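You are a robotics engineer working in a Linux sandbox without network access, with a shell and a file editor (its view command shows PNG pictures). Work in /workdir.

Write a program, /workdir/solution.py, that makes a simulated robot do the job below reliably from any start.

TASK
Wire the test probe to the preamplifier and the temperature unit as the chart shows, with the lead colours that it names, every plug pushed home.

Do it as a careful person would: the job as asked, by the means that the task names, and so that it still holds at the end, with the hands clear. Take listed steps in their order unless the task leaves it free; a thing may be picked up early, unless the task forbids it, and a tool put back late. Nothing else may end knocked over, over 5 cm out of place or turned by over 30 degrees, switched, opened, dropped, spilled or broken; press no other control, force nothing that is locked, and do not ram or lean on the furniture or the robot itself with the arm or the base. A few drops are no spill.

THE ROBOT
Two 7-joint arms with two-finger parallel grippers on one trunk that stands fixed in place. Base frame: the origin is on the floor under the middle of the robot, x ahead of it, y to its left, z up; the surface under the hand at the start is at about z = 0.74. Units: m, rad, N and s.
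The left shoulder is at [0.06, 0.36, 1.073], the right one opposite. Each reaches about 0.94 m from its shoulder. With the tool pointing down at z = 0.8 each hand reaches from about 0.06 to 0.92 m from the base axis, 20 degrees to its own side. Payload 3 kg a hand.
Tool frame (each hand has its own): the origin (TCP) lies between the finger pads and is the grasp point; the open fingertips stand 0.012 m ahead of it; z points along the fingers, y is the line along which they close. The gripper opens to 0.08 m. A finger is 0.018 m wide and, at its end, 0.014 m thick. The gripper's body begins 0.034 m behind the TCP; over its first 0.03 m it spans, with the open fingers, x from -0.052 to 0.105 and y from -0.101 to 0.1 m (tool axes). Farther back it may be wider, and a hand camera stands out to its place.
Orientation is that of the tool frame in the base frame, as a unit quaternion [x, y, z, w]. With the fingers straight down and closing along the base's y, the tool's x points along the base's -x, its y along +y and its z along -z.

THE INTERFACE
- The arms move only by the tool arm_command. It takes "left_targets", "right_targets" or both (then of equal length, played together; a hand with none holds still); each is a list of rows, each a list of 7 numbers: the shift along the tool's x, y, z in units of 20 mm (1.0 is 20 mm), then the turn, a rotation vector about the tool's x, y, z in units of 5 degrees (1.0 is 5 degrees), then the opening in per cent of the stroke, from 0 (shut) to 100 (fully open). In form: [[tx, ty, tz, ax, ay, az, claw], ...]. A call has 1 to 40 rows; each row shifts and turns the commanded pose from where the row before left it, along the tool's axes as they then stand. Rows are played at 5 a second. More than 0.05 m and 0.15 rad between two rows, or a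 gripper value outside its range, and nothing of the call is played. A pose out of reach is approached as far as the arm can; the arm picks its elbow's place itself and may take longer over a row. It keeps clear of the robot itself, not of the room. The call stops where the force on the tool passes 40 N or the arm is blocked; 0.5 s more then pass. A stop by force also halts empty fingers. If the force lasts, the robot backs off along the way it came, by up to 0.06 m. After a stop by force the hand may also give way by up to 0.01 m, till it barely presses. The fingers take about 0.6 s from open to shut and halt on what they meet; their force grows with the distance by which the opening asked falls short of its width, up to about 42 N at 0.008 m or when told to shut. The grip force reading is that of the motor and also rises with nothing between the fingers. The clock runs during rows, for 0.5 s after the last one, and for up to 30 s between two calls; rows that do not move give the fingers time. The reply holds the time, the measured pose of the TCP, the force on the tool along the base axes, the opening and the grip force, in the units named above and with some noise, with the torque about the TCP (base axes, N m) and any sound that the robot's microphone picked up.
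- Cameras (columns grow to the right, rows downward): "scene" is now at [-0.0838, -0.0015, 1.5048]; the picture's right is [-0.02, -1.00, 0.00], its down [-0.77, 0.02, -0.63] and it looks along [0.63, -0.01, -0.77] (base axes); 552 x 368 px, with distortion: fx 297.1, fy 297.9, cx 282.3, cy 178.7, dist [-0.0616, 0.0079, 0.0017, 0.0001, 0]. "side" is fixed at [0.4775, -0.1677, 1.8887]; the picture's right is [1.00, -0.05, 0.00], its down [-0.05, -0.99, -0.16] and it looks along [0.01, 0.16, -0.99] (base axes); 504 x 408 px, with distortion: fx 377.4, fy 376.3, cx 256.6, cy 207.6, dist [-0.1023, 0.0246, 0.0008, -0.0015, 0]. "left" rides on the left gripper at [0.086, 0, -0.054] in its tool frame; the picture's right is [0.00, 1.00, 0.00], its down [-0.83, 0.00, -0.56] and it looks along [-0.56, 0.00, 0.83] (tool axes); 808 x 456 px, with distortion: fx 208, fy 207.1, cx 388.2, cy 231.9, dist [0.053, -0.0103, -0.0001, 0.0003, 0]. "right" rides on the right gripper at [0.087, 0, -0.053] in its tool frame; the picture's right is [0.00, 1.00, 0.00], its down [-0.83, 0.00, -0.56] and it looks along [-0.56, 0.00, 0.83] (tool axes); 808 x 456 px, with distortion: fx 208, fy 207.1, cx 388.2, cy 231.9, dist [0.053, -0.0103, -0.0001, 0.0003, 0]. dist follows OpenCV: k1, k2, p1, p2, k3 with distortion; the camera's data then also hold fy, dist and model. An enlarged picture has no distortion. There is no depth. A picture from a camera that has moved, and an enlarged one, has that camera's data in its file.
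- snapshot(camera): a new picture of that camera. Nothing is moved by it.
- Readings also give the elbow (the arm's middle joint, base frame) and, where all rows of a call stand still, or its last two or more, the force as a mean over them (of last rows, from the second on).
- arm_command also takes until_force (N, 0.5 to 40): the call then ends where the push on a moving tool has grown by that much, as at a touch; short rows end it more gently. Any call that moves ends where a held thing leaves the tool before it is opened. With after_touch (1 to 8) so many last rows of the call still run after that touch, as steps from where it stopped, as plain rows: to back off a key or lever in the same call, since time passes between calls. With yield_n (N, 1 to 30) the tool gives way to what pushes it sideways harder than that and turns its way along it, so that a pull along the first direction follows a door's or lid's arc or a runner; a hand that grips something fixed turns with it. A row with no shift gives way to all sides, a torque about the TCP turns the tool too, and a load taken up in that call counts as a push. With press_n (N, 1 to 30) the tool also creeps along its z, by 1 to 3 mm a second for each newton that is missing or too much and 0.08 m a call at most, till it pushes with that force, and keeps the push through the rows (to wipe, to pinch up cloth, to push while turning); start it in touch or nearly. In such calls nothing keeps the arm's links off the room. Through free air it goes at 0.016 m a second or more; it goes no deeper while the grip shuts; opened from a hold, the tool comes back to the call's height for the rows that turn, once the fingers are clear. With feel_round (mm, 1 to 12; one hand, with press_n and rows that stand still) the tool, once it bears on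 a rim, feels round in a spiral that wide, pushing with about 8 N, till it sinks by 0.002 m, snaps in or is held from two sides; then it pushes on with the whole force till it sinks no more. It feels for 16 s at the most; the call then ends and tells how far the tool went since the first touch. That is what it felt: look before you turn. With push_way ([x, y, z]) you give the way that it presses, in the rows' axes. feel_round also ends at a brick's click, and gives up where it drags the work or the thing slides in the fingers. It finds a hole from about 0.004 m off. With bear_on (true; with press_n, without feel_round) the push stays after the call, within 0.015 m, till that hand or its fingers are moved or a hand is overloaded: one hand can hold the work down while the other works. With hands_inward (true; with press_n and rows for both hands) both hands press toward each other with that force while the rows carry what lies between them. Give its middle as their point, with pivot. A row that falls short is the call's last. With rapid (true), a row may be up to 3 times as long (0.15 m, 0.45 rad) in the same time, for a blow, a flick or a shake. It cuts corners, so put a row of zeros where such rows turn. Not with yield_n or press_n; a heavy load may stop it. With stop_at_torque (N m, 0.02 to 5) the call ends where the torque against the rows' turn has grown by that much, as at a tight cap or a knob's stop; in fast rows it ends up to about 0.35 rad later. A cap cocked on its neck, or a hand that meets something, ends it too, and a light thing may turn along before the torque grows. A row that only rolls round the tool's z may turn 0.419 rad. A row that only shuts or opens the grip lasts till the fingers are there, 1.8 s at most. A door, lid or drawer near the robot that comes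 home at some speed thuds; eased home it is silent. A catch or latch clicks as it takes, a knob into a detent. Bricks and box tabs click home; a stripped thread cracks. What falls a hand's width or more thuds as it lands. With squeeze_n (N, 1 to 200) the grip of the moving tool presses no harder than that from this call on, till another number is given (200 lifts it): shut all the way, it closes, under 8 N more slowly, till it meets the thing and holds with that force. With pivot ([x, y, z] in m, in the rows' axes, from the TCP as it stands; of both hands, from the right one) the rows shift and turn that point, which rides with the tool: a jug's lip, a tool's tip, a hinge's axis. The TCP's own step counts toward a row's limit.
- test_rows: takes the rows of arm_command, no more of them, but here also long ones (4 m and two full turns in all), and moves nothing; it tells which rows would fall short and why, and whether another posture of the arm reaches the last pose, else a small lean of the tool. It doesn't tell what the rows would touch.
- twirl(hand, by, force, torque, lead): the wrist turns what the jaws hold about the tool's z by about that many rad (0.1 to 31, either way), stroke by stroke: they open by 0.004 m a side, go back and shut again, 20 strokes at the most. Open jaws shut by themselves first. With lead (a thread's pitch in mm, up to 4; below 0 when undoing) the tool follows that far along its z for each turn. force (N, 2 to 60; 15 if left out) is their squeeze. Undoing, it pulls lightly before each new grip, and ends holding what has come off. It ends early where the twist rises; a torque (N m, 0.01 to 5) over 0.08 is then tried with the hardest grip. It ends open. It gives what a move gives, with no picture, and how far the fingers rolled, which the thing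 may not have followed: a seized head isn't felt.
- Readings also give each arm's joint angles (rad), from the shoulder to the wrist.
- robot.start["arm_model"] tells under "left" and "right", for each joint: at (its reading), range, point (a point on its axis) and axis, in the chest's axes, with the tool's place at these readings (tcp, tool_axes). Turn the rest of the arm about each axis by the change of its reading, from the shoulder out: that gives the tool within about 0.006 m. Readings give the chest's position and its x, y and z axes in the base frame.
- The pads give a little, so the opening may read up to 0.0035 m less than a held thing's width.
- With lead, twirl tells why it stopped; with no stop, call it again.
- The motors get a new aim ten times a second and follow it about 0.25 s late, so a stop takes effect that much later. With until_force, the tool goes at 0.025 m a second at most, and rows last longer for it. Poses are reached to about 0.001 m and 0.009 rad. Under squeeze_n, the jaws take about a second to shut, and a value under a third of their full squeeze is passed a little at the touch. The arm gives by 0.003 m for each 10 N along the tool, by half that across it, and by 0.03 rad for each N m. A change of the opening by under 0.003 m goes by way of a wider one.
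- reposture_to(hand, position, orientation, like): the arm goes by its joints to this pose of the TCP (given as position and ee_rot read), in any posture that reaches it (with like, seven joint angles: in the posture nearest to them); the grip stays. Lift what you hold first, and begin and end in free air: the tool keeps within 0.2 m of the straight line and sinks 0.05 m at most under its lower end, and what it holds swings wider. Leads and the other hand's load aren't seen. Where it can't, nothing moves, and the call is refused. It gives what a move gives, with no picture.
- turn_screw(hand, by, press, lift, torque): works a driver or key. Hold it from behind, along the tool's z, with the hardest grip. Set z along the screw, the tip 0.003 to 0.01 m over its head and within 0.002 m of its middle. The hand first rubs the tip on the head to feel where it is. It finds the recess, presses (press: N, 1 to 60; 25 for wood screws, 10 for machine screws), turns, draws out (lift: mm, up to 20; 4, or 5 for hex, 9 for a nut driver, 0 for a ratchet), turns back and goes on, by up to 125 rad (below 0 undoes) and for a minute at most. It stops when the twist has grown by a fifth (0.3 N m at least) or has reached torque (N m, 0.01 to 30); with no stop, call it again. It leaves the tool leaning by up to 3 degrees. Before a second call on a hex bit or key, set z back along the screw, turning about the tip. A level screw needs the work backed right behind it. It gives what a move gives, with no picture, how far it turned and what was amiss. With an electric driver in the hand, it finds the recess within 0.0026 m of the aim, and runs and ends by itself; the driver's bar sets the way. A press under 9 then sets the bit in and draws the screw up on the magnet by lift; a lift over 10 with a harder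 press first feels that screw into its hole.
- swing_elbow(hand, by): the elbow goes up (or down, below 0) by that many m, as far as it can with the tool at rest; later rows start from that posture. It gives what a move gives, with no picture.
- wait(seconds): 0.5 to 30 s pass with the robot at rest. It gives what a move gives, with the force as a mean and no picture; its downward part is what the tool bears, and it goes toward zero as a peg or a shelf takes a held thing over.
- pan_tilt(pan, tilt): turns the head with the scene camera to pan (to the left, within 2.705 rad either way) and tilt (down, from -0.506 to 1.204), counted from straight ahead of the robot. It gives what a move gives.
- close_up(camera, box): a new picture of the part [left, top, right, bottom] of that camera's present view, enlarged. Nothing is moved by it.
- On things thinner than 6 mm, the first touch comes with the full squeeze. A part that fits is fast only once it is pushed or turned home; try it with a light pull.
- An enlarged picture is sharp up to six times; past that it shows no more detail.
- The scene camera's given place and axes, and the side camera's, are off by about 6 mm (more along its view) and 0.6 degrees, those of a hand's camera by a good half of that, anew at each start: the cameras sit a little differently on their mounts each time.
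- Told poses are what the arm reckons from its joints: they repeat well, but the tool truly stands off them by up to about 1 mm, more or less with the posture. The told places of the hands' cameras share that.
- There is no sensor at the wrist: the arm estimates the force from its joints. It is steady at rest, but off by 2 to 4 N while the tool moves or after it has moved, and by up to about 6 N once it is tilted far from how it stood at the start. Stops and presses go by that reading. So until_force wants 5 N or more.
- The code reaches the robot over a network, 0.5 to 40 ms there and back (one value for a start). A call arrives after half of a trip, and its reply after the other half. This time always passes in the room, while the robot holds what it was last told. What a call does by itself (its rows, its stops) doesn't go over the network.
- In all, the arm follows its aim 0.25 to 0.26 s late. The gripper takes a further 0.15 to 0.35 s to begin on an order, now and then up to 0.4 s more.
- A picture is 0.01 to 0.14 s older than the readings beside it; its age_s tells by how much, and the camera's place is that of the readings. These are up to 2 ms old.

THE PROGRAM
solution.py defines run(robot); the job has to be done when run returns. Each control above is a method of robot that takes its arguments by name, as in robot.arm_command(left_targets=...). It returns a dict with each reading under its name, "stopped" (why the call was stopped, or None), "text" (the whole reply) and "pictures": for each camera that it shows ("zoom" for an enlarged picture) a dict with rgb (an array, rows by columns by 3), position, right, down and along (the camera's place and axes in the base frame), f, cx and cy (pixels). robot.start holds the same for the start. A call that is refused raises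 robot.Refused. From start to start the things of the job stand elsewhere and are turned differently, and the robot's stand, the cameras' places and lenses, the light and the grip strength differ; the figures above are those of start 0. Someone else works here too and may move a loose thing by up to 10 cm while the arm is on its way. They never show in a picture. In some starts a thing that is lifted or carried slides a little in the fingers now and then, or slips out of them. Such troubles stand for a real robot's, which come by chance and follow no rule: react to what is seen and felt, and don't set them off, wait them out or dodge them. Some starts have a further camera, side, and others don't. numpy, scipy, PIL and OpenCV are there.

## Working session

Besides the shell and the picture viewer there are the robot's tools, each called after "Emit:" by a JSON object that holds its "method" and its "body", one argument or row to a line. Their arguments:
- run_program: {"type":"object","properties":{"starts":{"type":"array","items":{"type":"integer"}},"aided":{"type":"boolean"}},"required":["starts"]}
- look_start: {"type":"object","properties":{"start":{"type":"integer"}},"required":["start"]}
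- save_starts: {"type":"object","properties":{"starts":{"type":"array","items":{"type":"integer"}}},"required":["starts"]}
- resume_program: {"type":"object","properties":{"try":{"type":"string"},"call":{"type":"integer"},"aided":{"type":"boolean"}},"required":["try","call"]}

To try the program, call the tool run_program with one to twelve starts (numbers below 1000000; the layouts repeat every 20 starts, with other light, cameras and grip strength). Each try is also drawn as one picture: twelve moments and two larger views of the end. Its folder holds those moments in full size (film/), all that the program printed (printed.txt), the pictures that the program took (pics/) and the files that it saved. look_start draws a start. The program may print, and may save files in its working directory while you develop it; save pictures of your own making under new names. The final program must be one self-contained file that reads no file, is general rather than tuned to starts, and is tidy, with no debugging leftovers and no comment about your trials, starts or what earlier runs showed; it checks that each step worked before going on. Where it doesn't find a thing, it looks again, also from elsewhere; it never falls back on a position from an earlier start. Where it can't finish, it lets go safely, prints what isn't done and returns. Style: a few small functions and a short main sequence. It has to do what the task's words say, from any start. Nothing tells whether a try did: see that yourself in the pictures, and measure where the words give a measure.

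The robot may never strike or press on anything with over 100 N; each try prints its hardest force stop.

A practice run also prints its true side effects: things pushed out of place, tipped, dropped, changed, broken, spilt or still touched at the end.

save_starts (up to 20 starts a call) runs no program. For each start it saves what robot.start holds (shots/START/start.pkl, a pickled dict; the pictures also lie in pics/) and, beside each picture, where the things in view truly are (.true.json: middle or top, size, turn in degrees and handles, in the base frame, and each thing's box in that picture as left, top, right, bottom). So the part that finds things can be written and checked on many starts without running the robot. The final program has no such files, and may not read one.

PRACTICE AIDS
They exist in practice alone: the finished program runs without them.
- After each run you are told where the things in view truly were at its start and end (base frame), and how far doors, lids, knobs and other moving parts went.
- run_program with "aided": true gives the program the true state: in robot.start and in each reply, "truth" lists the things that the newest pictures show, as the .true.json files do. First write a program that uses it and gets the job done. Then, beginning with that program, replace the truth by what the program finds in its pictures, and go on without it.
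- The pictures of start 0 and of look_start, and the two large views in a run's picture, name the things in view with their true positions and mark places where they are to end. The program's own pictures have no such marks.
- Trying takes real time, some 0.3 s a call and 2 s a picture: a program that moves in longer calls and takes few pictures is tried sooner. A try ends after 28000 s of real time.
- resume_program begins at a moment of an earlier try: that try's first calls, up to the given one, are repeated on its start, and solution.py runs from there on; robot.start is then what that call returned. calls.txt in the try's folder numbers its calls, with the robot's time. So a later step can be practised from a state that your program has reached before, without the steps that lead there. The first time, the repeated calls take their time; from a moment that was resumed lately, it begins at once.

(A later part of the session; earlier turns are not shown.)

View /workdir/v/m.jpg

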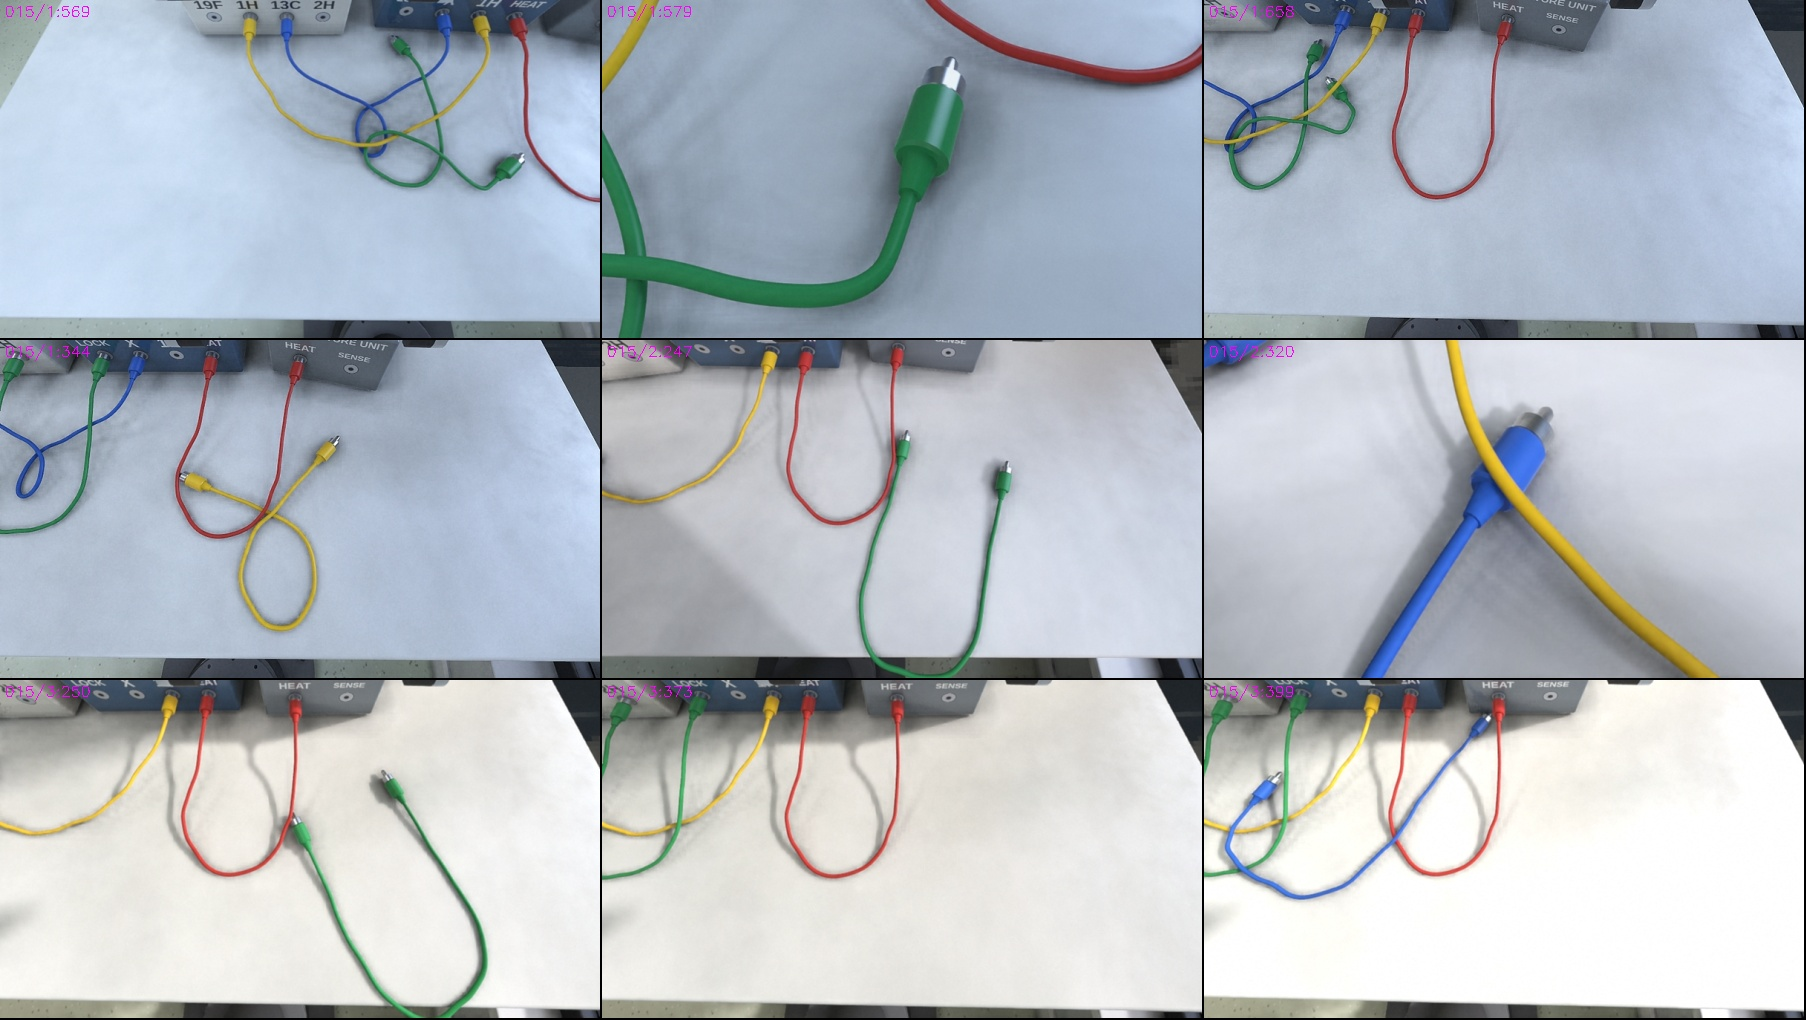

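```bash
cd /workdir && wc -l src/*.py && cat src/a_core.py
```

```text
  256 src/a_core.py
  191 src/b_boxes.py
   91 src/c_chart.py
   81 src/d_plugs.py
  214 src/e_plan.py
  219 src/f_do.py
 1052 total
"""Wire the test probe to the preamplifier and the temperature unit as the chart shows.

Poses are 4x4 matrices. A hand's pose has x ahead, y to the left and z up when its fingers point
down; a plug's has x along its pin; a socket's and a box's have x pointing into the front face.
Lengths are in metres and angles in degrees.
"""
from dataclasses import dataclass, field
from itertools import product

import cv2
import numpy as np
from numpy.linalg import inv, norm
from scipy.optimize import least_squares
from scipy.spatial.transform import Rotation

TABLE = 0.74
SOCKET_Z = TABLE + 0.045
BOX_TOP = TABLE + 0.107
BOX_DEPTH = 0.15
BOX_WIDTH = {4: 0.22, 2: 0.16}            # by the number of sockets
SOCKET_PITCH = {4: 0.05, 2: 0.07}
LABEL_Z, TITLE_Z = 0.0236, 0.0492         # above the sockets
HUES = {"red": 0, "yellow": 48, "green": 135, "blue": 222}
RADIUS, REAR, FRONT = 0.008, -0.013, 0.007  # a plug's coloured barrel, counted from the plug's middle
TIP, HOME = 0.025, 0.015                  # from a plug's middle to its tip, and to the face when it is home
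PLUG_Z, CABLE_Z = TABLE + RADIUS, TABLE + 0.0022
TILT = 23                                 # forward lean of a hand that plugs in
HIGH = BOX_TOP + 0.025                    # a hand at this height clears the tops of the boxes
HANGING = TABLE + 0.53                    # a lead held at this height hangs clear of the table
TUG = 9                                   # the most that a lead is pulled with, in newtons
TILE, TILE_RES = 0.022, 0.0004            # size and grain of the pieces by which a face is matched


class Snag(Exception):
    """A step did not work out."""


# ---------------------------------------------------------------- geometry

def frame(x=0.0, y=0.0, z=0.0, yaw=0.0, pitch=0.0, roll=0.0):
    """A pose, or a stack of poses if given arrays. Pitch raises the x axis."""
    x, y, z, yaw, pitch, roll = np.broadcast_arrays(x, y, z, yaw, pitch, roll)
    pose = np.zeros(x.shape + (4, 4))
    pose[..., :3, :3] = Rotation.from_euler("ZYX", np.stack([yaw, -pitch, roll], -1), degrees=True).as_matrix()
    pose[..., 3] = np.stack([x, y, z, np.ones(x.shape)], -1)
    return pose


def place(pose, points):
    """Points given in a pose's own axes, in the outer frame."""
    return np.atleast_2d(points) @ np.swapaxes(pose[..., :3, :3], -1, -2) + pose[..., None, :3, 3]


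def spot(pose):
    return pose[:3, 3]


def heading(pose):
    return np.degrees(np.arctan2(pose[1, 0], pose[0, 0]))


def lattice(xs, ys, zs):
    return np.array(list(product(xs, ys, zs)), float)


def between(start, end, step, turn):
    """Evenly spaced poses after start up to end, at most step metres and turn radians apart."""
    swing = Rotation.from_matrix(start[:3, :3].T @ end[:3, :3]).as_rotvec()
    count = int(np.ceil(max(norm(spot(end) - spot(start)) / step, norm(swing) / turn, 1)))
    shares = np.arange(1, count + 1)[:, None] / count
    poses = frame(*(spot(start) + shares * (spot(end) - spot(start))).T)
    poses[:, :3, :3] = start[:3, :3] @ Rotation.from_rotvec(shares * swing).as_matrix()
    return list(poses)


def search(score, spread, rounds=14, count=240):
    """Cross-entropy search round zero: the best parameters found, and their score."""
    random = np.random.default_rng(0)
    best, scatter = np.zeros(len(spread)), np.diag(np.square(spread))
    for _ in range(rounds):
        trials = random.multivariate_normal(best, scatter, count)
        steps = trials[np.argsort(-score(trials))[:count // 8]] - best
        best, scatter = best + steps.mean(0), steps.T @ steps / len(steps)
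    return best, score(best[None])[0]


# ---------------------------------------------------------------- cameras and hands

def camera_pose(picture):
    pose = frame(*picture["position"])
    pose[:3, :3] = np.transpose([picture["right"], picture["down"], picture["along"]])
    return pose


class View:
    """A picture and the pose of the camera that took it."""

    def __init__(self, picture, pose, gains=1.0):
        self.rgb = np.float32(picture["rgb"] * gains)
        self.grey = self.rgb.mean(2)
        self.pose, self.tints = pose, {}
        self.lens = np.array([[picture["f"], 0, picture["cx"]], [0, picture["f"], picture["cy"]], [0, 0, 1]])

    def tint(self, colour):
        """How strongly each pixel has a lead's colour, from 0 to 1."""
        if colour not in self.tints:
            chroma = self.rgb @ np.exp(1j * np.radians(np.array([0, 120, 240]) - HUES[colour]))
            self.tints[colour] = np.float32(np.maximum(chroma.real - np.abs(chroma.imag), 0) / (self.rgb.max(2) + 25))
        return self.tints[colour]

    def pixels(self, points):
        rays = (points - spot(self.pose)) @ self.pose[:3, :3] @ self.lens.T
        return rays[..., :2] / np.maximum(rays[..., 2:], 1e-3)

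    def sample(self, image, points):
        return cv2.remap(image, self.pixels(points).astype(np.float32), None, cv2.INTER_LINEAR,
                         borderMode=cv2.BORDER_REPLICATE)

    def share(self, colour, poses, xs, ys):
        """The mean tint of a colour on a grid in the x-y plane of each of the poses."""
        return self.sample(self.tint(colour), place(poses, lattice(xs, ys, [0]))).mean(1)

    def flat(self, image, pose, width, height, res):
        """The image redrawn on the y-z plane of a pose, as seen along its x axis."""
        size = 2 * round(width / res / 2) + 1, 2 * round(height / res / 2) + 1
        corner = place(pose, [0, size[0] // 2 * res, size[1] // 2 * res])[0]
        sheet = np.transpose([-res * pose[:3, 1], -res * pose[:3, 2], corner - spot(self.pose)])
        return cv2.warpPerspective(image, self.lens @ self.pose[:3, :3].T @ sheet, size,
                                   flags=cv2.INTER_LINEAR | cv2.WARP_INVERSE_MAP)


class Hand:
    """One arm with its gripper and camera."""
    FLIP = np.array([-1.0, 1.0, -1.0])    # between a hand's axes and the tool's

    def __init__(self, robot, side):
        self.robot, self.side = robot, side
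        self.outward = 1 if side == "left" else -1
        self.news = []
        self.note(robot.start)
        self.goal, self.opening, self.gains = self.pose, 0.08, 1.0
        self.mount = inv(self.pose) @ camera_pose(robot.start["pictures"][side])

    def note(self, reply):
        self.pose = frame(*reply[self.side + "_position"])
        self.pose[:3, :3] = Rotation.from_quat(reply[self.side + "_ee_rot"]).as_matrix() * self.FLIP
        self.force = np.array(reply[self.side + "_wrist_force"])
        self.width = reply[self.side + "_gripper_width"]
        self.heard = str(reply.get("heard", ""))
        self.news.append(reply["stopped"])

    def rows(self, poses):
        rows = []
        for start, end in zip([self.goal, *poses], poses):
            step = inv(start) @ end
            turn = Rotation.from_matrix(step[:3, :3]).as_rotvec(degrees=True)
            rows.append([*(spot(step) * self.FLIP / 0.02), *(turn * self.FLIP / 5), self.opening / 0.0008])
        return {self.side + "_targets": np.round(rows, 6).tolist()}

    def play(self, poses, **options):
        """One row for each pose. Tells why the arm stopped early, or None."""
        for first in range(0, len(poses), 40):
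            reply = self.robot.arm_command(**self.rows(poses[first:first + 40]), **options)
            self.note(reply)
            self.goal = self.pose if reply["stopped"] else poses[first:first + 40][-1]
            #D log_reply(self, reply)
            if reply["stopped"]:
                return reply["stopped"]
        return None

    def go(self, *stations, step=0.04, **options):
        """Move straight from station to station, and check that the hand arrived."""
        poses = [self.goal]
        for station in stations:
            poses += between(poses[-1], station, step, 0.13)
        stopped = self.play(poses[1:], **options)
        if stopped or norm(spot(self.pose) - spot(self.goal)) > 0.01:
            self.goal = self.pose
            raise Snag(f"the {self.side} arm did not arrive ({stopped or 'out of reach'})")

    def travel(self, pose):
        """Move through free air, changing the arm's posture if the straight way fails."""
        if self.reaches(pose):
            start = len(self.news)
            try:
                return self.go(pose)
            except Snag:
                if any(self.news[start:]):
                    raise
        turn = Rotation.from_matrix(pose[:3, :3] * self.FLIP).as_quat()
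        try:
            self.note(self.robot.reposture_to(hand=self.side, position=spot(pose).tolist(), orientation=turn.tolist(),
                                              like=list(self.robot.start[self.side + "_joint angles"])))
        except self.robot.Refused as refusal:
            raise Snag(f"the {self.side} arm found no way ({refusal})") from None
        #D log('REPOSTURE', pp(self.pose))
        self.goal = self.pose
        self.go(pose)

    def settle(self, pose):
        """Correct what the arm's readings say is missing to a pose that it has just been sent to."""
        self.go(pose @ inv(self.pose) @ self.goal)

    def set_fingers(self, opening):
        self.opening = opening
        self.play([self.goal] * 3)

    def reaches(self, *stations):
        return not any("fall short" in key for key in self.robot.test_rows(**self.rows(stations)))

    def look(self, points):
        """An enlarged picture that covers the points."""
        pose, wide = self.pose @ self.mount, self.robot.start["pictures"][self.side]
        size = np.array(wide["rgb"].shape[1::-1])
        pixels = np.clip(View(wide, pose).pixels(points), 0, size)
        half = np.maximum(np.ptp(pixels, axis=0) / 2, size / 12)
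        middle = np.clip((pixels.min(0) + pixels.max(0)) / 2, half, size - half)
        box = [int(round(edge)) for edge in (*(middle - half), *(middle + half))]
        return View(self.robot.close_up(camera=self.side, box=box)["pictures"]["zoom"], pose, self.gains)


def pad_edges(width):
    """Points on the outline of the dark finger pads as the hand's camera sees it, and the ways outward."""
    points, ways = [], []
    for side, share in product((-1, 1), np.linspace(0, 1, 8)):
        across = side * (width / 2 + 0.003 + 0.004 * share)
        points += [(-0.009, side * (width / 2 + 0.0091), 0.005 - 0.012 * share), (-0.009, across, -0.0092),
                   (0.009, across, 0.0058)]
        ways += [(0, side, 0), (0, 0, -1), (0, 0, 1)]
    return np.array(points), np.array(ways)


def calibrate(hand):
    """Learn how the camera really sits from the finger pads, and its colour cast from the table behind them."""
    hand.opening = 0.04
    hand.travel(frame(0.34, 0.28 * hand.outward, 1.1, pitch=-25))
    view = hand.look(place(hand.pose, lattice([-0.009], [-0.045, 0.045], [-0.026, 0.03])))
    points, ways = pad_edges(hand.width)
    light = np.sqrt(np.minimum(cv2.GaussianBlur(view.grey, (0, 0), 1.5), np.median(view.grey)))

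    def shifts(trials):
        return hand.mount @ frame(*trials.T) @ inv(hand.mount)

    def contrast(trials):
        seen = hand.pose @ inv(shifts(trials))
        return sum(view.sample(light, place(seen, points + gap * ways))
                   - view.sample(light, place(seen, points - gap * ways)) for gap in (0.0003, 0.001, 0.002, 0.004)).mean(1)

    best, score = search(contrast, [0.004, 0.004, 0.005, 0.3], rounds=20, count=1200)
    #D log('calibrate', hand.side, best * [1000, 1000, 1000, 1], score)
    if score < 4:
        raise Snag(f"the {hand.side} camera does not show the finger pads")
    hand.mount = hand.mount @ frame(*best)
    white = np.median(view.rgb, axis=(0, 1))
    hand.gains = white.mean() / white
```

```bash
cd /workdir && cat src/b_boxes.py
```

```text
# ---------------------------------------------------------------- boxes and sockets

@dataclass(eq=False)
class Box:
    pose: np.ndarray                      # the middle of the row of sockets
    count: int
    face: np.ndarray = None               # picture of the front, from just under the sockets to its top

    @property
    def offsets(self):
        return SOCKET_PITCH[self.count] * ((self.count - 1) / 2 - np.arange(self.count))

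    def corners(self, margin):
        half = BOX_WIDTH[self.count] / 2 + margin
        return place(self.pose, lattice([0], [-half, half], [-0.015 - margin, 0.06 + margin]))

    def cut(self, y, z, width, height):
        row, column = np.array(self.face.shape) // 2 - [round((z - LABEL_Z) / TILE_RES), round(y / TILE_RES)]
        across, up = round(width / TILE_RES / 2), round(height / TILE_RES / 2)
        return self.face[row - up:row + up + 1, column - across:column + across + 1]

    def tiles(self):
        """The sockets and the pieces of print on the face, as (y, z, picture)."""
        places = [(y + aside, LABEL_Z) for y in self.offsets for aside in (-0.008, 0.008)]
        places += [(y, 0) for y in self.offsets] + [(y, TITLE_Z) for y in np.arange(-0.06, 0.061, 0.02)]
        places = np.round(np.array(places) / TILE_RES) * TILE_RES
        return [(y, z, self.cut(y, z, TILE, TILE)) for y, z in places]


@dataclass(eq=False)
class Socket:
    box: Box
    offset: float
    colour: str                           # of the lead that belongs in it
    wired: bool = False

    @property
    def pose(self):
        return self.box.pose @ frame(y=self.offset)


def radii(res):
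    steps = np.arange(-round(TILE / res / 2), round(TILE / res / 2) + 1) * res
    return np.hypot(*np.meshgrid(steps, steps))


def socket_tile(res):
    """What a socket looks like: a dark hole in a light ring with a dark outline."""
    shade = np.select([radii(res) < 0.0034, radii(res) < 0.0093], [0, 1], 0.3)
    return cv2.GaussianBlur(shade.astype(np.float32), (0, 0), 0.0006 / res)


def match_tile(image, tile, res):
    """Likeness of the tile's round middle to each place in the image."""
    mask = (radii(res) < 0.0102).astype(np.float32)
    likeness = cv2.matchTemplate(image - image.mean(), tile - tile.mean(), cv2.TM_CCOEFF_NORMED, mask=mask)
    return np.where(np.abs(likeness) <= 1, likeness, 0)


def find_sockets(view, res=0.0008):
    """Floor-plan places at which the view shows a socket, as (likeness, x, y)."""
    found, tile = [], socket_tile(res)
    grey = cv2.GaussianBlur(view.grey, (0, 0), 0.7)
    for yaw, reach in product((-25, 0, 25), np.arange(0.14, 0.54, 0.0015)):
        pose = frame(*spot(view.pose)[:2], SOCKET_Z, yaw) @ frame(reach)
        likeness = match_tile(view.flat(grey, pose, 0.7, TILE, res), tile, res)[0]
        for column in np.flatnonzero(likeness > 0.7):
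            found.append((likeness[column], *place(pose, [0, (len(likeness) // 2 - column) * res, 0])[0, :2]))
    return found


def group_sockets(found):
    """Boxes, from left to right, wherever sockets stand in an evenly spaced row."""
    sockets, boxes = [], []
    for _, *point in sorted(found, reverse=True):
        if all(norm(point - other) > 0.03 for other in sockets):
            sockets.append(np.array(point))
    for count in sorted(SOCKET_PITCH, reverse=True):
        for left, right in product(sockets, sockets):
            across = left - right
            row = np.linspace(left, right, count)
            if (across[1] > 0.6 * norm(across) and abs(norm(across) / (count - 1) / SOCKET_PITCH[count] - 1) < 0.1
                    and all(norm(sockets - point, axis=1).min() < 0.008 for point in row)
                    and all(norm(row.mean(0) - spot(box.pose)[:2]) > 0.16 for box in boxes)):
                boxes.append(Box(frame(*row.mean(0), SOCKET_Z, np.degrees(np.arctan2(-across[0], across[1]))), count))
    return sorted(boxes, key=lambda box: -box.pose[1, 3])


def align(view, pose, tiles, least):
    """The pose at which a face with these tiles (y, z, picture) is seen, or None if too few of them fit."""
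    for reach in (0.012, 0.003):
        points, seen = [], []
        for y, z, tile in tiles:
            patch = view.flat(view.grey, pose @ frame(0, y, z), TILE + 2 * reach, TILE + 2 * reach, TILE_RES)
            likeness = match_tile(patch, tile, TILE_RES)
            _, best, _, peak = cv2.minMaxLoc(likeness)
            if best > 0.7:
                points.append((0, y, z))
                seen.append((0, *((y, z) + (len(likeness) // 2 - np.array(peak)) * TILE_RES)))
        if len(points) < least:
            return None
        seen = view.pixels(place(pose, seen))
        millimetre = view.lens[0, 0] / norm(spot(pose) - spot(view.pose)) / 1000

        def misses(change):
            moved = pose @ frame(*change)
            return np.append((view.pixels(place(moved, points)) - seen) / millimetre, (moved[2, 3] - SOCKET_Z) * 200)

        fit = least_squares(misses, np.zeros(4), loss="soft_l1", f_scale=0.3, x_scale=[1, 1, 1, 1000])
        pose = pose @ frame(*fit.x)
    #D log('align', len(tiles), len(points), np.sum(norm(fit.fun[:-1].reshape(-1, 2), axis=1) < 1), 'rms', fit.fun[:-1].std(), pp(pose))
    return pose if np.sum(norm(fit.fun[:-1].reshape(-1, 2), axis=1) < 1) >= least else None


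def nearer_hand(hands, pose):
    return hands[int(pose[1, 3] < 0)]


def park(*hands):
    for hand in hands:
        pose = frame(0.42, 0.45 * hand.outward, 1.1)
        if not np.allclose(hand.goal, pose):
            hand.travel(pose)


def before(pose):
    """Where a hand stands to see the face round a socket or of a box."""
    return pose @ frame(-0.075, 0, 0.118, pitch=TILT)


def study_face(hands, box, aside=0.0):
    """Look at a box from the front, to learn its exact pose and keep a picture of its face."""
    hand = nearer_hand(hands, box.pose)
    hand.travel(before(box.pose @ frame(y=aside)))
    view = hand.look(box.corners(0.02))
    park(hand)
    pose = align(view, box.pose, [(y, 0, socket_tile(TILE_RES)) for y in box.offsets], box.count)
    if pose is not None:
        box.pose = pose
        box.face = view.flat(view.grey, pose @ frame(z=LABEL_Z), BOX_WIDTH[box.count], 0.076, TILE_RES)
    return pose is not None


def find_boxes(hands):
    """The three boxes, looked for from one place after another."""
    boxes = []
    for x, y in ((0.47, 0.18), (0.52, 0.3), (0.52, 0.05), (0.45, 0.38)):
        found = []
        for hand in hands:
            hand.opening = 0.08
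            hand.travel(frame(x, y * hand.outward, 0.98, pitch=18))
            found += find_sockets(hand.look(lattice([x + 0.06, x + 0.38], hand.pose[1, 3] + [-0.27, 0.27], [0.76, 0.81])))
            park(hand)
        for box in group_sockets(found):
            #D log('group', box.count, pp(box.pose))
            if all(norm(spot(box.pose) - spot(other.pose)) > 0.15 for other in boxes) and study_face(hands, box):
                boxes.append(box)
        if len(boxes) == 3:
            return sorted(boxes, key=lambda box: -box.pose[1, 3])
    raise Snag("the three boxes were not found")


def rediscover(view, box, res=0.0016):
    """Where within a hand's breadth of its last place the view shows the face of a box that was moved."""
    face = cv2.resize(box.face, None, fx=TILE_RES / res, fy=TILE_RES / res, interpolation=cv2.INTER_AREA)
    grey, found = cv2.GaussianBlur(view.grey, (0, 0), 1.2), []
    for yaw, ahead in product(range(-30, 31, 6), np.arange(-0.12, 0.121, 0.003)):
        pose = box.pose @ frame(ahead, yaw=yaw)
        strip = view.flat(grey, pose @ frame(z=LABEL_Z), BOX_WIDTH[box.count] + 0.26, (len(face) + 2) * res, res)
        likeness = cv2.matchTemplate(strip, face, cv2.TM_CCOEFF_NORMED).max(0)
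        found.append((likeness.max(), pose @ frame(y=(len(likeness) / 2 - np.argmax(likeness)) * res)))
    return max(found, key=lambda one: one[0])[1]


def check_box(hand, box, offset=0.0):
    """Go in front of a box and measure its pose anew, following it if it was moved. Gives the view."""
    for _ in range(3):
        hand.travel(before(box.pose @ frame(y=offset)))
        view = hand.look(box.corners(0.02))
        pose = align(view, box.pose, box.tiles(), 5)
        if pose is not None:
            box.pose = pose
            return view
        hand.travel(frame(-0.04, 0, 0.04) @ hand.goal)
        view = hand.look(box.corners(0.12))
        pose = align(view, rediscover(view, box), box.tiles(), 5)
        #D log('REDISCOVER', pose is not None and pp(pose))
        box.pose = box.pose if pose is None else pose
    raise Snag("a box was lost from sight")
```

```bash
cd /workdir && cat src/c_chart.py src/d_plugs.py
```

```text
# ---------------------------------------------------------------- the chart

def standard(ink):
    """A word's picture brought to a standard size in several slightly different ways, as unit vectors."""
    moments = cv2.moments(ink)
    x, y, wide, high = (moments[name] / moments["m00"] for name in ("m10", "m01", "mu20", "mu02"))
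    wide, high = 2.1 * np.sqrt(wide), 2.1 * np.sqrt(high)
    ways = []
    for left, right in product((0.96, 1, 1.04), repeat=2):
        warp = np.array([[(left + right) * wide / 120, 0, x - left * wide], [0, high / 20, y - high]])
        word = cv2.warpAffine(ink, warp, (121, 41), flags=cv2.INTER_LINEAR | cv2.WARP_INVERSE_MAP)
        word = cv2.GaussianBlur(word, (0, 0), 2).ravel()
        ways.append((word - word.mean()) / norm(word - word.mean()))
    return np.array(ways)


def words(grey):
    """The words in one line of print, dark on light or light on dark."""
    shade = np.log(cv2.GaussianBlur(grey, (0, 0), 0.8) + 20)
    shade *= np.sign(np.mean((shade - cv2.blur(shade, (41, 41))) ** 3))
    ink = cv2.morphologyEx(shade, cv2.MORPH_TOPHAT, cv2.getStructuringElement(cv2.MORPH_ELLIPSE, (17, 17)))
    ink = np.clip(ink / np.percentile(ink, 99) - 0.25, 0, 0.4)
    rows, columns = np.flatnonzero((ink > 0.15).sum(1) > 3), np.flatnonzero((ink > 0.15).sum(0) > 1)
    spans = np.split(columns, np.flatnonzero(np.diff(columns) > 0.36 * len(rows)) + 1)
    found = [standard(ink[:, span[0]:span[-1] + 1].copy()) for span in spans if len(span) > 6]
    if not found:
        raise Snag("a line of print is blank")
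    return found


def cells(grey):
    """The corners of each outlined cell in an upright picture, clockwise from the top left."""
    paper = np.uint8(grey > 0.88 * cv2.blur(grey, (25, 25)))
    for outline in cv2.findContours(paper, cv2.RETR_LIST, cv2.CHAIN_APPROX_NONE)[0]:
        x, y = outline[:, 0].T
        corners = np.float32(outline[[np.argmin(x + y), np.argmax(x - y), np.argmax(x + y), np.argmin(x - y)], 0])
        width, height = norm(corners[1] - corners[0]), norm(corners[3] - corners[0])
        if 30 < height < width / 2 and abs(cv2.contourArea(outline, oriented=True) / cv2.contourArea(corners) + 1) < 0.15:
            yield corners


def cell_words(grey, corners):
    width, height = int(norm(corners[1] - corners[0])), int(norm(corners[3] - corners[0]))
    upright = cv2.getPerspectiveTransform(corners, np.float32([[0, 0], [width, 0], [width, height], [0, height]]))
    return words(cv2.warpPerspective(grey, upright, (width, height))[4:-4, 3:-3])


def chart_rows(view, sheet):
    """For each colour of bar, the words in the two cells that the bar joins."""
    grey = view.flat(view.grey, sheet, 0.7, 0.45, 0.0006)
    tints = {colour: view.flat(view.tint(colour), sheet, 0.7, 0.45, 0.0006) for colour in HUES}
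    rows, found = {}, list(cells(grey))
    for left, right, colour in product(found, found, HUES):
        x, y = np.linspace(left[1:3].mean(0), right[[0, 3]].mean(0), 12)[2:-2].astype(int).T
        if x[-1] > x[0] and tints[colour][y, x].min() > 0.2:
            rows[colour] = cell_words(grey, left), cell_words(grey, right)
    return rows


def name_sockets(rows, boxes):
    """The socket that each cell names: its last word is a label, the one before ends a box's title."""
    sockets = [(box, y) for box in boxes for y in box.offsets]
    names = [(words(box.cut(0, TITLE_Z, BOX_WIDTH[box.count] - 0.008, 0.021))[-1],
              words(box.cut(y, LABEL_Z, SOCKET_PITCH[box.count] - 0.002, 0.023))[-1]) for box, y in sockets]
    named = {}
    for colour, cell in [(colour, cell) for colour, row in rows.items() for cell in row if len(cell) > 1]:
        likeness = [(cell[-2] @ title.T).max() + (cell[-1] @ label.T).max() for title, label in names]
        second, best = np.argsort(likeness)[-2:]
        #D log('name', colour, best, likeness[best], likeness[second])
        if likeness[best] > max(1.45, likeness[second] + 0.04):
            named[best] = Socket(*sockets[best], colour)
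    if len(named) != 2 * len(HUES):
        raise Snag("the chart's names do not match the labels")
    return list(named.values())


def read_chart(hands, boxes):
    """The sockets to be wired. The chart is looked for behind one box after another."""
    for height, box in product((1.22, 1.15), boxes):
        x, y = spot(box.pose)[:2]
        sheet, hand = frame(x + 0.27, y, 0.94, pitch=-30), nearer_hand(hands, box.pose)
        hand.travel(frame(x - 0.03, y, height, pitch=25))
        view = hand.look(place(sheet, lattice([0], [-0.3, 0.3], [-0.16, 0.16])))
        park(hand)
        try:
            return name_sockets(chart_rows(view, sheet), boxes)
        except Snag:
            study_face(hands, box, aside=0.03)
    raise Snag("the chart could not be read")


# ---------------------------------------------------------------- seeing plugs and cables

def plug_outline(plug, eye):
    """Points on the outline of a plug's coloured part as seen from eye, and the ways outward, in the plug's axes."""
    sight = place(inv(plug), eye)[0]
    sight /= norm(sight)
    axis = np.array([1.0, 0, 0])
    side = np.cross(axis, sight) / norm(np.cross(axis, sight))
    bulge, ahead, slant = np.cross(axis, side) * np.sign(sight[0]), np.cross(sight, side), abs(sight[0])
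    edges = [(x * axis + sign * RADIUS * side, sign * side)
             for x in np.linspace(REAR, FRONT, 2 + round(7 * norm(sight[1:]))) for sign in (-1, 1)]
    edges += [((REAR - back) * axis + sign * (0.0057 - 0.18 * back) * side, sign * side)
              for back in np.linspace(0.003, 0.012, 4) for sign in (-1, 1) if back * norm(sight[1:]) > RADIUS * slant]
    for angle, (x, sign) in product(np.radians(np.arange(18, 180, 12)), ((FRONT, 1), (REAR, -1))):
        if sign > 0 or abs(np.cos(angle)) > 0.65:
            way = slant * np.cos(angle) * side + sign * np.sin(angle) * ahead
            edges.append((x * axis + RADIUS * (np.cos(angle) * side + sign * np.sin(angle) * bulge), way / norm(way)))
    return np.swapaxes(edges, 0, 1)


def fit_plug(views, colour, plug, spread, pivot=0.0):
    """The pose near plug whose outline best fits the views, and its contrast.

    Spread is the doubt in x, y, z, yaw and pitch; the turns are about a point that far ahead of the middle.
    """
    tints = [cv2.GaussianBlur(view.tint(colour), (0, 0), 1) for view in views]
    for gaps, scale in (((0.001, 0.002, 0.004), 1), ((0.0004, 0.0008, 0.0016), 0.4)):
        outlines = [plug_outline(plug, spot(view.pose)) for view in views]

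        def moved(trials):
            return plug @ frame(pivot) @ frame(*trials.T) @ frame(-pivot)

        def contrast(trials):
            poses = moved(trials)
            return np.mean([(view.sample(tint, place(poses, points - gap * ways))
                             - view.sample(tint, place(poses, points + gap * ways))).mean(1)
                            for view, tint, (points, ways) in zip(views, tints, outlines) for gap in gaps], axis=0)

        best, score = search(contrast, scale * np.array(spread), rounds=10)
        plug = moved(best)
    return plug, score


def from_above(view, colour, middle, size):
    """A colour's tint on a level square, a millimetre to the pixel, and all turns of a pose at one of its pixels."""
    above = frame(*middle, pitch=-90)
    plan = view.flat(view.tint(colour), above, size, size, 0.001)
    return plan, lambda pixel: frame(*place(above, [0, *(len(plan) // 2 - pixel) * 0.001])[0], np.arange(0, 360, 5))


def loose_plugs(view, colour, middle, size):
    """Plugs of a colour that lie within a square of the table, as (contrast, pose)."""
    plan, turns_at = from_above(view, colour, [*middle[:2], PLUG_Z], size)
    cores = cv2.erode(np.uint8(plan > 0.25), cv2.getStructuringElement(cv2.MORPH_ELLIPSE, (11, 11)))
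    _, _, stats, centres = cv2.connectedComponentsWithStats(cores)
    found = []
    for centre in centres[1:][stats[1:, cv2.CC_STAT_AREA] < 700]:
        turns = turns_at(centre) @ frame(0.003)
        along = view.share(colour, turns, np.linspace(-0.036, -0.016, 11), [0])
        beyond = view.share(colour, turns, [0.012, 0.018], [-0.004, 0.004])
        plug, score = fit_plug([view], colour, turns[np.argmax(along - beyond)], [0.003, 0.002, 0, 8, 0])
        #D log('cand', colour, pp(plug), score)
        if score > 0.14:
            found.append((score, plug))
    return found


def cable_pieces(view, colour, middle, size):
    """Poses along the straight pieces of a colour's cable within a square of the table."""
    plan, turns_at = from_above(view, colour, [*middle[:2], CABLE_Z], size)
    plan, length, found = cv2.GaussianBlur(plan, (0, 0), 1.5), np.linspace(-0.014, 0.014, 15), []
    while plan.max() > 0.2:
        pixel = cv2.minMaxLoc(plan)[3]
        cv2.circle(plan, pixel, 12, 0, cv2.FILLED)
        turns = turns_at(np.array(pixel))
        contrast = view.share(colour, turns, length, [0]) - 2 * view.share(colour, turns, length, [-0.006, 0.006])
        if contrast.max() > 0.25:
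            found.append(turns[np.argmax(contrast)])
    return found
```

```bash
cd /workdir && cat src/e_plan.py
```

```text
# ---------------------------------------------------------------- planning

HAND_HULL = np.vstack([
    lattice([-0.022, 0, 0.022], np.linspace(-0.102, 0.102, 25), [0.034]),               # body
    lattice([-0.032, 0, 0.032], np.linspace(-0.102, 0.102, 25), [0.07, 0.11]),
    lattice([0.03, 0.041, 0.052], [-0.016, 0, 0.016], [0.0465, 0.082]),                 # plug of the gripper's cable
    lattice([-0.11, -0.096, -0.078, -0.05], [-0.012, 0.012], [0.052, 0.08]),            # camera
    lattice([-0.045, 0, 0.045], [-0.045, 0, 0.045], [0.12, 0.16, 0.2]),                 # wrist
    lattice([-0.009, 0.009], [-0.027, 0, 0.027], [-0.011, 0, 0.007]),                   # fingers
    lattice([-0.01, 0.01], [-0.039, 0.039], [0.023, 0.034])])
GRIP = frame(-0.010, 0, 0.0068, pitch=TILT)   # the hand's pose in the axes of the plug that it holds


@dataclass
class Bench:
    hands: list
    boxes: list
    sockets: list
    views: list = field(default_factory=list)       # the latest pictures of the table
    setbacks: list = field(default_factory=list)    # places at which a grasp came to nothing
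    moves: list = field(default_factory=list)       # the colour of each move made

    @property
    def front(self):
        return min(box.pose[0, 3] for box in self.boxes)

    def view_of(self, pose):
        return min(self.views, key=lambda view: norm(spot(view.pose) - spot(pose)))

    def clearance(self, points):
        """The least distance from the points to the boxes, a column on each, and the plugs that are in."""
        solids = [(socket.pose @ frame(-0.02), (0.02, RADIUS, RADIUS)) for socket in self.sockets if socket.wired]
        for box in self.boxes:
            middle = box.pose @ frame(BOX_DEPTH / 2)
            solids += [(middle, (BOX_DEPTH / 2, BOX_WIDTH[box.count] / 2, BOX_TOP - SOCKET_Z)), (middle, (0.042, 0.04, 0.24))]
        gaps = [np.abs(place(inv(pose), points.reshape(-1, 3))) - half for pose, half in solids]
        return min((norm(np.maximum(gap, 0), axis=1) + np.minimum(gap.max(1), 0)).min() for gap in gaps)

    def room(self, *poses):
        return self.clearance(place(np.array(poses), HAND_HULL))

    def open_sockets(self, colour):
        return [socket for socket in self.sockets if socket.colour == colour and not socket.wired]


@dataclass
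class Grasp:
    """A way to take a plug by its barrel. The closing fingers turn it by skew."""
    colour: str
    part: np.ndarray                      # the pose of what is taken
    skew: float = 0.0
    thickness, hold = 0.0146, GRIP        # what the opening reads once it is held, and how it is held

    @property
    def pose(self):
        aim = self.part @ frame(0.00008 * abs(self.skew))
        return aim @ frame(*spot(GRIP), self.skew, TILT)

    @property
    def opening(self):
        return self.thickness + 0.0085 + 0.0004 * abs(self.skew)

    def clutter(self, view):
        """The share of the fingers' ground on which the view shows a lead that is not to be taken."""
        half = self.opening / 2 + 0.014
        ground = frame(*spot(self.pose)[:2], TABLE + 0.004, heading(self.pose))
        points = place(ground, lattice(np.linspace(-0.008, 0.014, 12), np.linspace(-half, half, 27), [0]))[None]
        own = np.abs(place(inv(self.part), points[0])[:, 1]) < self.thickness / 2 + 0.006
        return np.mean(np.any([(view.sample(view.tint(colour), points)[0] > 0.25) & ~(own & (colour == self.colour))
                               for colour in HUES], axis=0))


class CableGrasp(Grasp):
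    """A way to take a lead by its cable with upright fingers, when no plug of it can be taken."""
    thickness, hold = 0.004, frame(-0.065, 0, TABLE + 0.0125 - PLUG_Z)

    @property
    def pose(self):
        return raised(self.part, TABLE + 0.0125)


def raised(pose, height=HIGH):
    return frame(z=height - pose[2, 3]) @ pose


def backed(pose, socket, distance):
    return frame(*(-distance * socket.pose[:3, 0])) @ pose


def strain(hand, pose):
    """How awkward a pose is for an arm, by how far it stretches or folds it."""
    reach = norm(place(pose, [0, 0, 0.21])[0, :2] - [0.06, 0.36 * hand.outward])
    return reach / 2 + 20 * max(reach - 0.68, 0) + 100 * max((0.35 if pose[2, 0] > 0.1 else 0.27) - reach, 0)


def stance(bench, socket, held):
    """The hand's pose with the held plug home, rolled about the pin as far as the neighbours ask."""
    def posed(roll):
        return socket.pose @ frame(-HOME, roll=roll) @ inv(held)

    def merit(roll):
        home = posed(roll)
        ready = backed(home, socket, 0.022)
        way = [raised(ready), *between(raised(ready), ready, 0.015, 1), backed(home, socket, 0.011), home]
        return min(bench.room(*way), 0.008) - 0.00002 * abs(roll)

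    return posed(max(range(-40, 41, 5), key=merit))


def survey(bench):
    """Look at the table from above with both hands. Gives the loose plugs and the pieces of cable."""
    middle = np.mean([box.pose[1, 3] for box in bench.boxes])
    bench.views, plugs, pieces = [], [], []
    for hand in bench.hands:
        x, y = bench.front - 0.14, middle + 0.21 * hand.outward
        hand.opening = 0.08
        hand.travel(frame(x, y, 1.0, pitch=-8))
        view = hand.look(lattice([x - 0.19, x + 0.2], [y - 0.3, y + 0.3], [TABLE]))
        bench.views.append(view)
        for colour in filter(bench.open_sockets, HUES):
            pieces += [(colour, pose) for pose in cable_pieces(view, colour, [x, y], 0.44)]
            for _, pose in loose_plugs(view, colour, [x, y], 0.64):
                if bench.clearance(np.linspace(spot(pose), spot(view.pose), 70)) > 0.003:
                    plugs.append((abs(pose[1, 3] - y), colour, pose))
    distinct = []
    for _, colour, pose in sorted(plugs, key=lambda plug: plug[0]):
        if all(other != colour or norm(spot(seen) - spot(pose)) > 0.02 for other, seen in distinct):
            distinct.append((colour, pose))
    #D log('SURVEY', ' '.join(c[0] + pp(p)[:-11] + ')' for c, p in distinct), len(pieces))
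    return distinct, pieces


def trouble(bench, grasp):
    """How much is to be feared of a grasp. Leads are finished one by one, in the order of their sockets."""
    if bench.room(grasp.pose) < 0.005:
        return np.inf
    sockets = bench.open_sockets(grasp.colour)
    turn = (2 * min(socket.pose[1, 3] for socket in sockets) if len(sockets) == 2 else -4) + bench.moves.count(grasp.colour) / 2
    failures = sum(norm(point - spot(grasp.part)) < 0.02 for point in bench.setbacks)
    twist = abs(grasp.skew) / 100 + max(abs(heading(grasp.pose)) - 40, 0) / 80
    return turn + failures + twist + 25 * grasp.clutter(bench.view_of(grasp.part))


def wirings(bench, plugs):
    """Ways to take a plug to a socket, as (cost, hand, grasp, socket)."""
    for (colour, pose), skew in product(plugs, (0, -15, 15, -30, 30)):
        grasp = Grasp(colour, pose, skew)
        risk = trouble(bench, grasp)
        for hand, socket in product(bench.hands, bench.open_sockets(colour)):
            yield risk + strain(hand, grasp.pose) + strain(hand, socket.pose @ frame(-HOME) @ GRIP), hand, grasp, socket


def shifts(bench, plugs, pieces):
    """Ways to take a cable, best just behind a loose plug, and lay it down better, as (cost, hand, grasp, None)."""
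    for (colour, pose), flip in product(pieces, (0, 180)):
        grasp = CableGrasp(colour, pose @ frame(yaw=flip))
        misses = [norm(spot(plug @ grasp.hold) - spot(grasp.pose)) + 0.03 * (1 - plug[:3, 0] @ grasp.pose[:3, 0])
                  for other, plug in plugs if other == colour]
        anchors = [norm(spot(socket.pose) - spot(pose)) for socket in bench.sockets if socket.colour == colour and socket.wired]
        risk = trouble(bench, grasp) + 2 + 15 * min([*misses, 0.15]) + 10 * max(0.2 - min(anchors, default=1), 0) * (not misses)
        for hand in bench.hands:
            yield risk + 2 * strain(hand, grasp.pose), hand, grasp, None


def free_place(bench, hand, colour, aim, anchor=None):
    """A clear place on the table for a plug that is to go to the point aim, with the lead's other end at anchor."""
    ends = [box.pose[1, 3] + side * BOX_WIDTH[box.count] / 2 for box in bench.boxes for side in (-1, 1)]
    ground = lattice(np.linspace(-0.05, 0.04, 31), np.linspace(-0.054, 0.054, 37), [-0.005])
    weights = np.exp(-((ground[:, 0] + 0.005) / 0.035) ** 2 - (ground[:, 1] / 0.04) ** 2)

    def cost(pose):
        view = bench.view_of(pose)
        crowd = sum(view.sample(view.tint(other), place(pose, ground)[None])[0] > 0.25 for other in HUES if other != colour)
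        total = 25 * crowd @ weights / weights.sum() + 30 * max(0.09 - bench.clearance(spot(pose)), 0)
        total += 2 * norm(spot(pose) - aim) + strain(hand, frame(0.03) @ pose @ GRIP)
        total += min(strain(other, pose @ GRIP) for other in bench.hands)
        if anchor is not None:
            aside = pose[1, 3] - anchor[1]
            total += 40 * max(0.08 - abs(aside), norm(spot(pose) - anchor) - 0.3, 0)
            total += 6 * abs(aim[1] - anchor[1]) * (aside * (aim[1] - anchor[1]) < 0)
        return total

    places = lattice(bench.front - np.arange(0.07, 0.171, 0.02), np.arange(min(ends), max(ends), 0.015), [PLUG_Z])
    best = min(frame(*places.T), key=cost)
    #D log('PLACE', colour, pp(best), cost(best))
    return best


def draw_out_way(grasp, landing):
    """The hand's stations for lifting a whole lead clear and laying its hanging plug down at landing."""
    above = landing @ frame(0.09) @ frame(pitch=np.degrees(np.arcsin(grasp.hold[2, 0])))
    start = frame(*spot(grasp.pose)[:2], HANGING) @ inv(frame(*spot(above))) @ above
    return [start, raised(above, HANGING), raised(above, HANGING - 0.06), raised(frame(-0.05) @ above, HANGING - 0.12)]


def choose(bench, plugs, pieces):
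    """The cheapest move that an arm can reach, as (hand, grasp, socket, place to lay down, way to draw out)."""
    options = sorted([*wirings(bench, plugs), *shifts(bench, plugs, pieces)], key=lambda option: option[0])
    for cost, hand, grasp, socket in options[:60]:
        park(*(other for other in bench.hands if other is not hand))
        if cost == np.inf or not hand.reaches(raised(grasp.pose), grasp.pose):
            continue
        first, *others = sorted(bench.open_sockets(grasp.colour), key=lambda one: (one is not socket, -hand.outward * one.pose[1, 3]))
        wired = [spot(one.pose) for one in bench.sockets if one.colour == grasp.colour and one.wired]
        rest = None if socket else free_place(bench, hand, grasp.colour, spot(first.pose), *wired)
        end = [before(socket.pose), stance(bench, socket, inv(GRIP))] if socket else [raised(rest @ grasp.hold), rest @ grasp.hold]
        way = [station for other in others for station in
               draw_out_way(grasp, free_place(bench, hand, grasp.colour, spot(other.pose), spot(end[-1])))]
        if hand.reaches(raised(grasp.pose), grasp.pose, raised(grasp.pose), *way, *end):
            #D log('CHOOSE', cost, hand.side, type(grasp).__name__, grasp.colour, pp(grasp.part), 'skew', grasp.skew, 'clutter', grasp.clutter(bench.view_of(grasp.part)), socket and pp(socket.pose))
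            return hand, grasp, socket, rest, way
    raise Snag("no lead can be taken")
```

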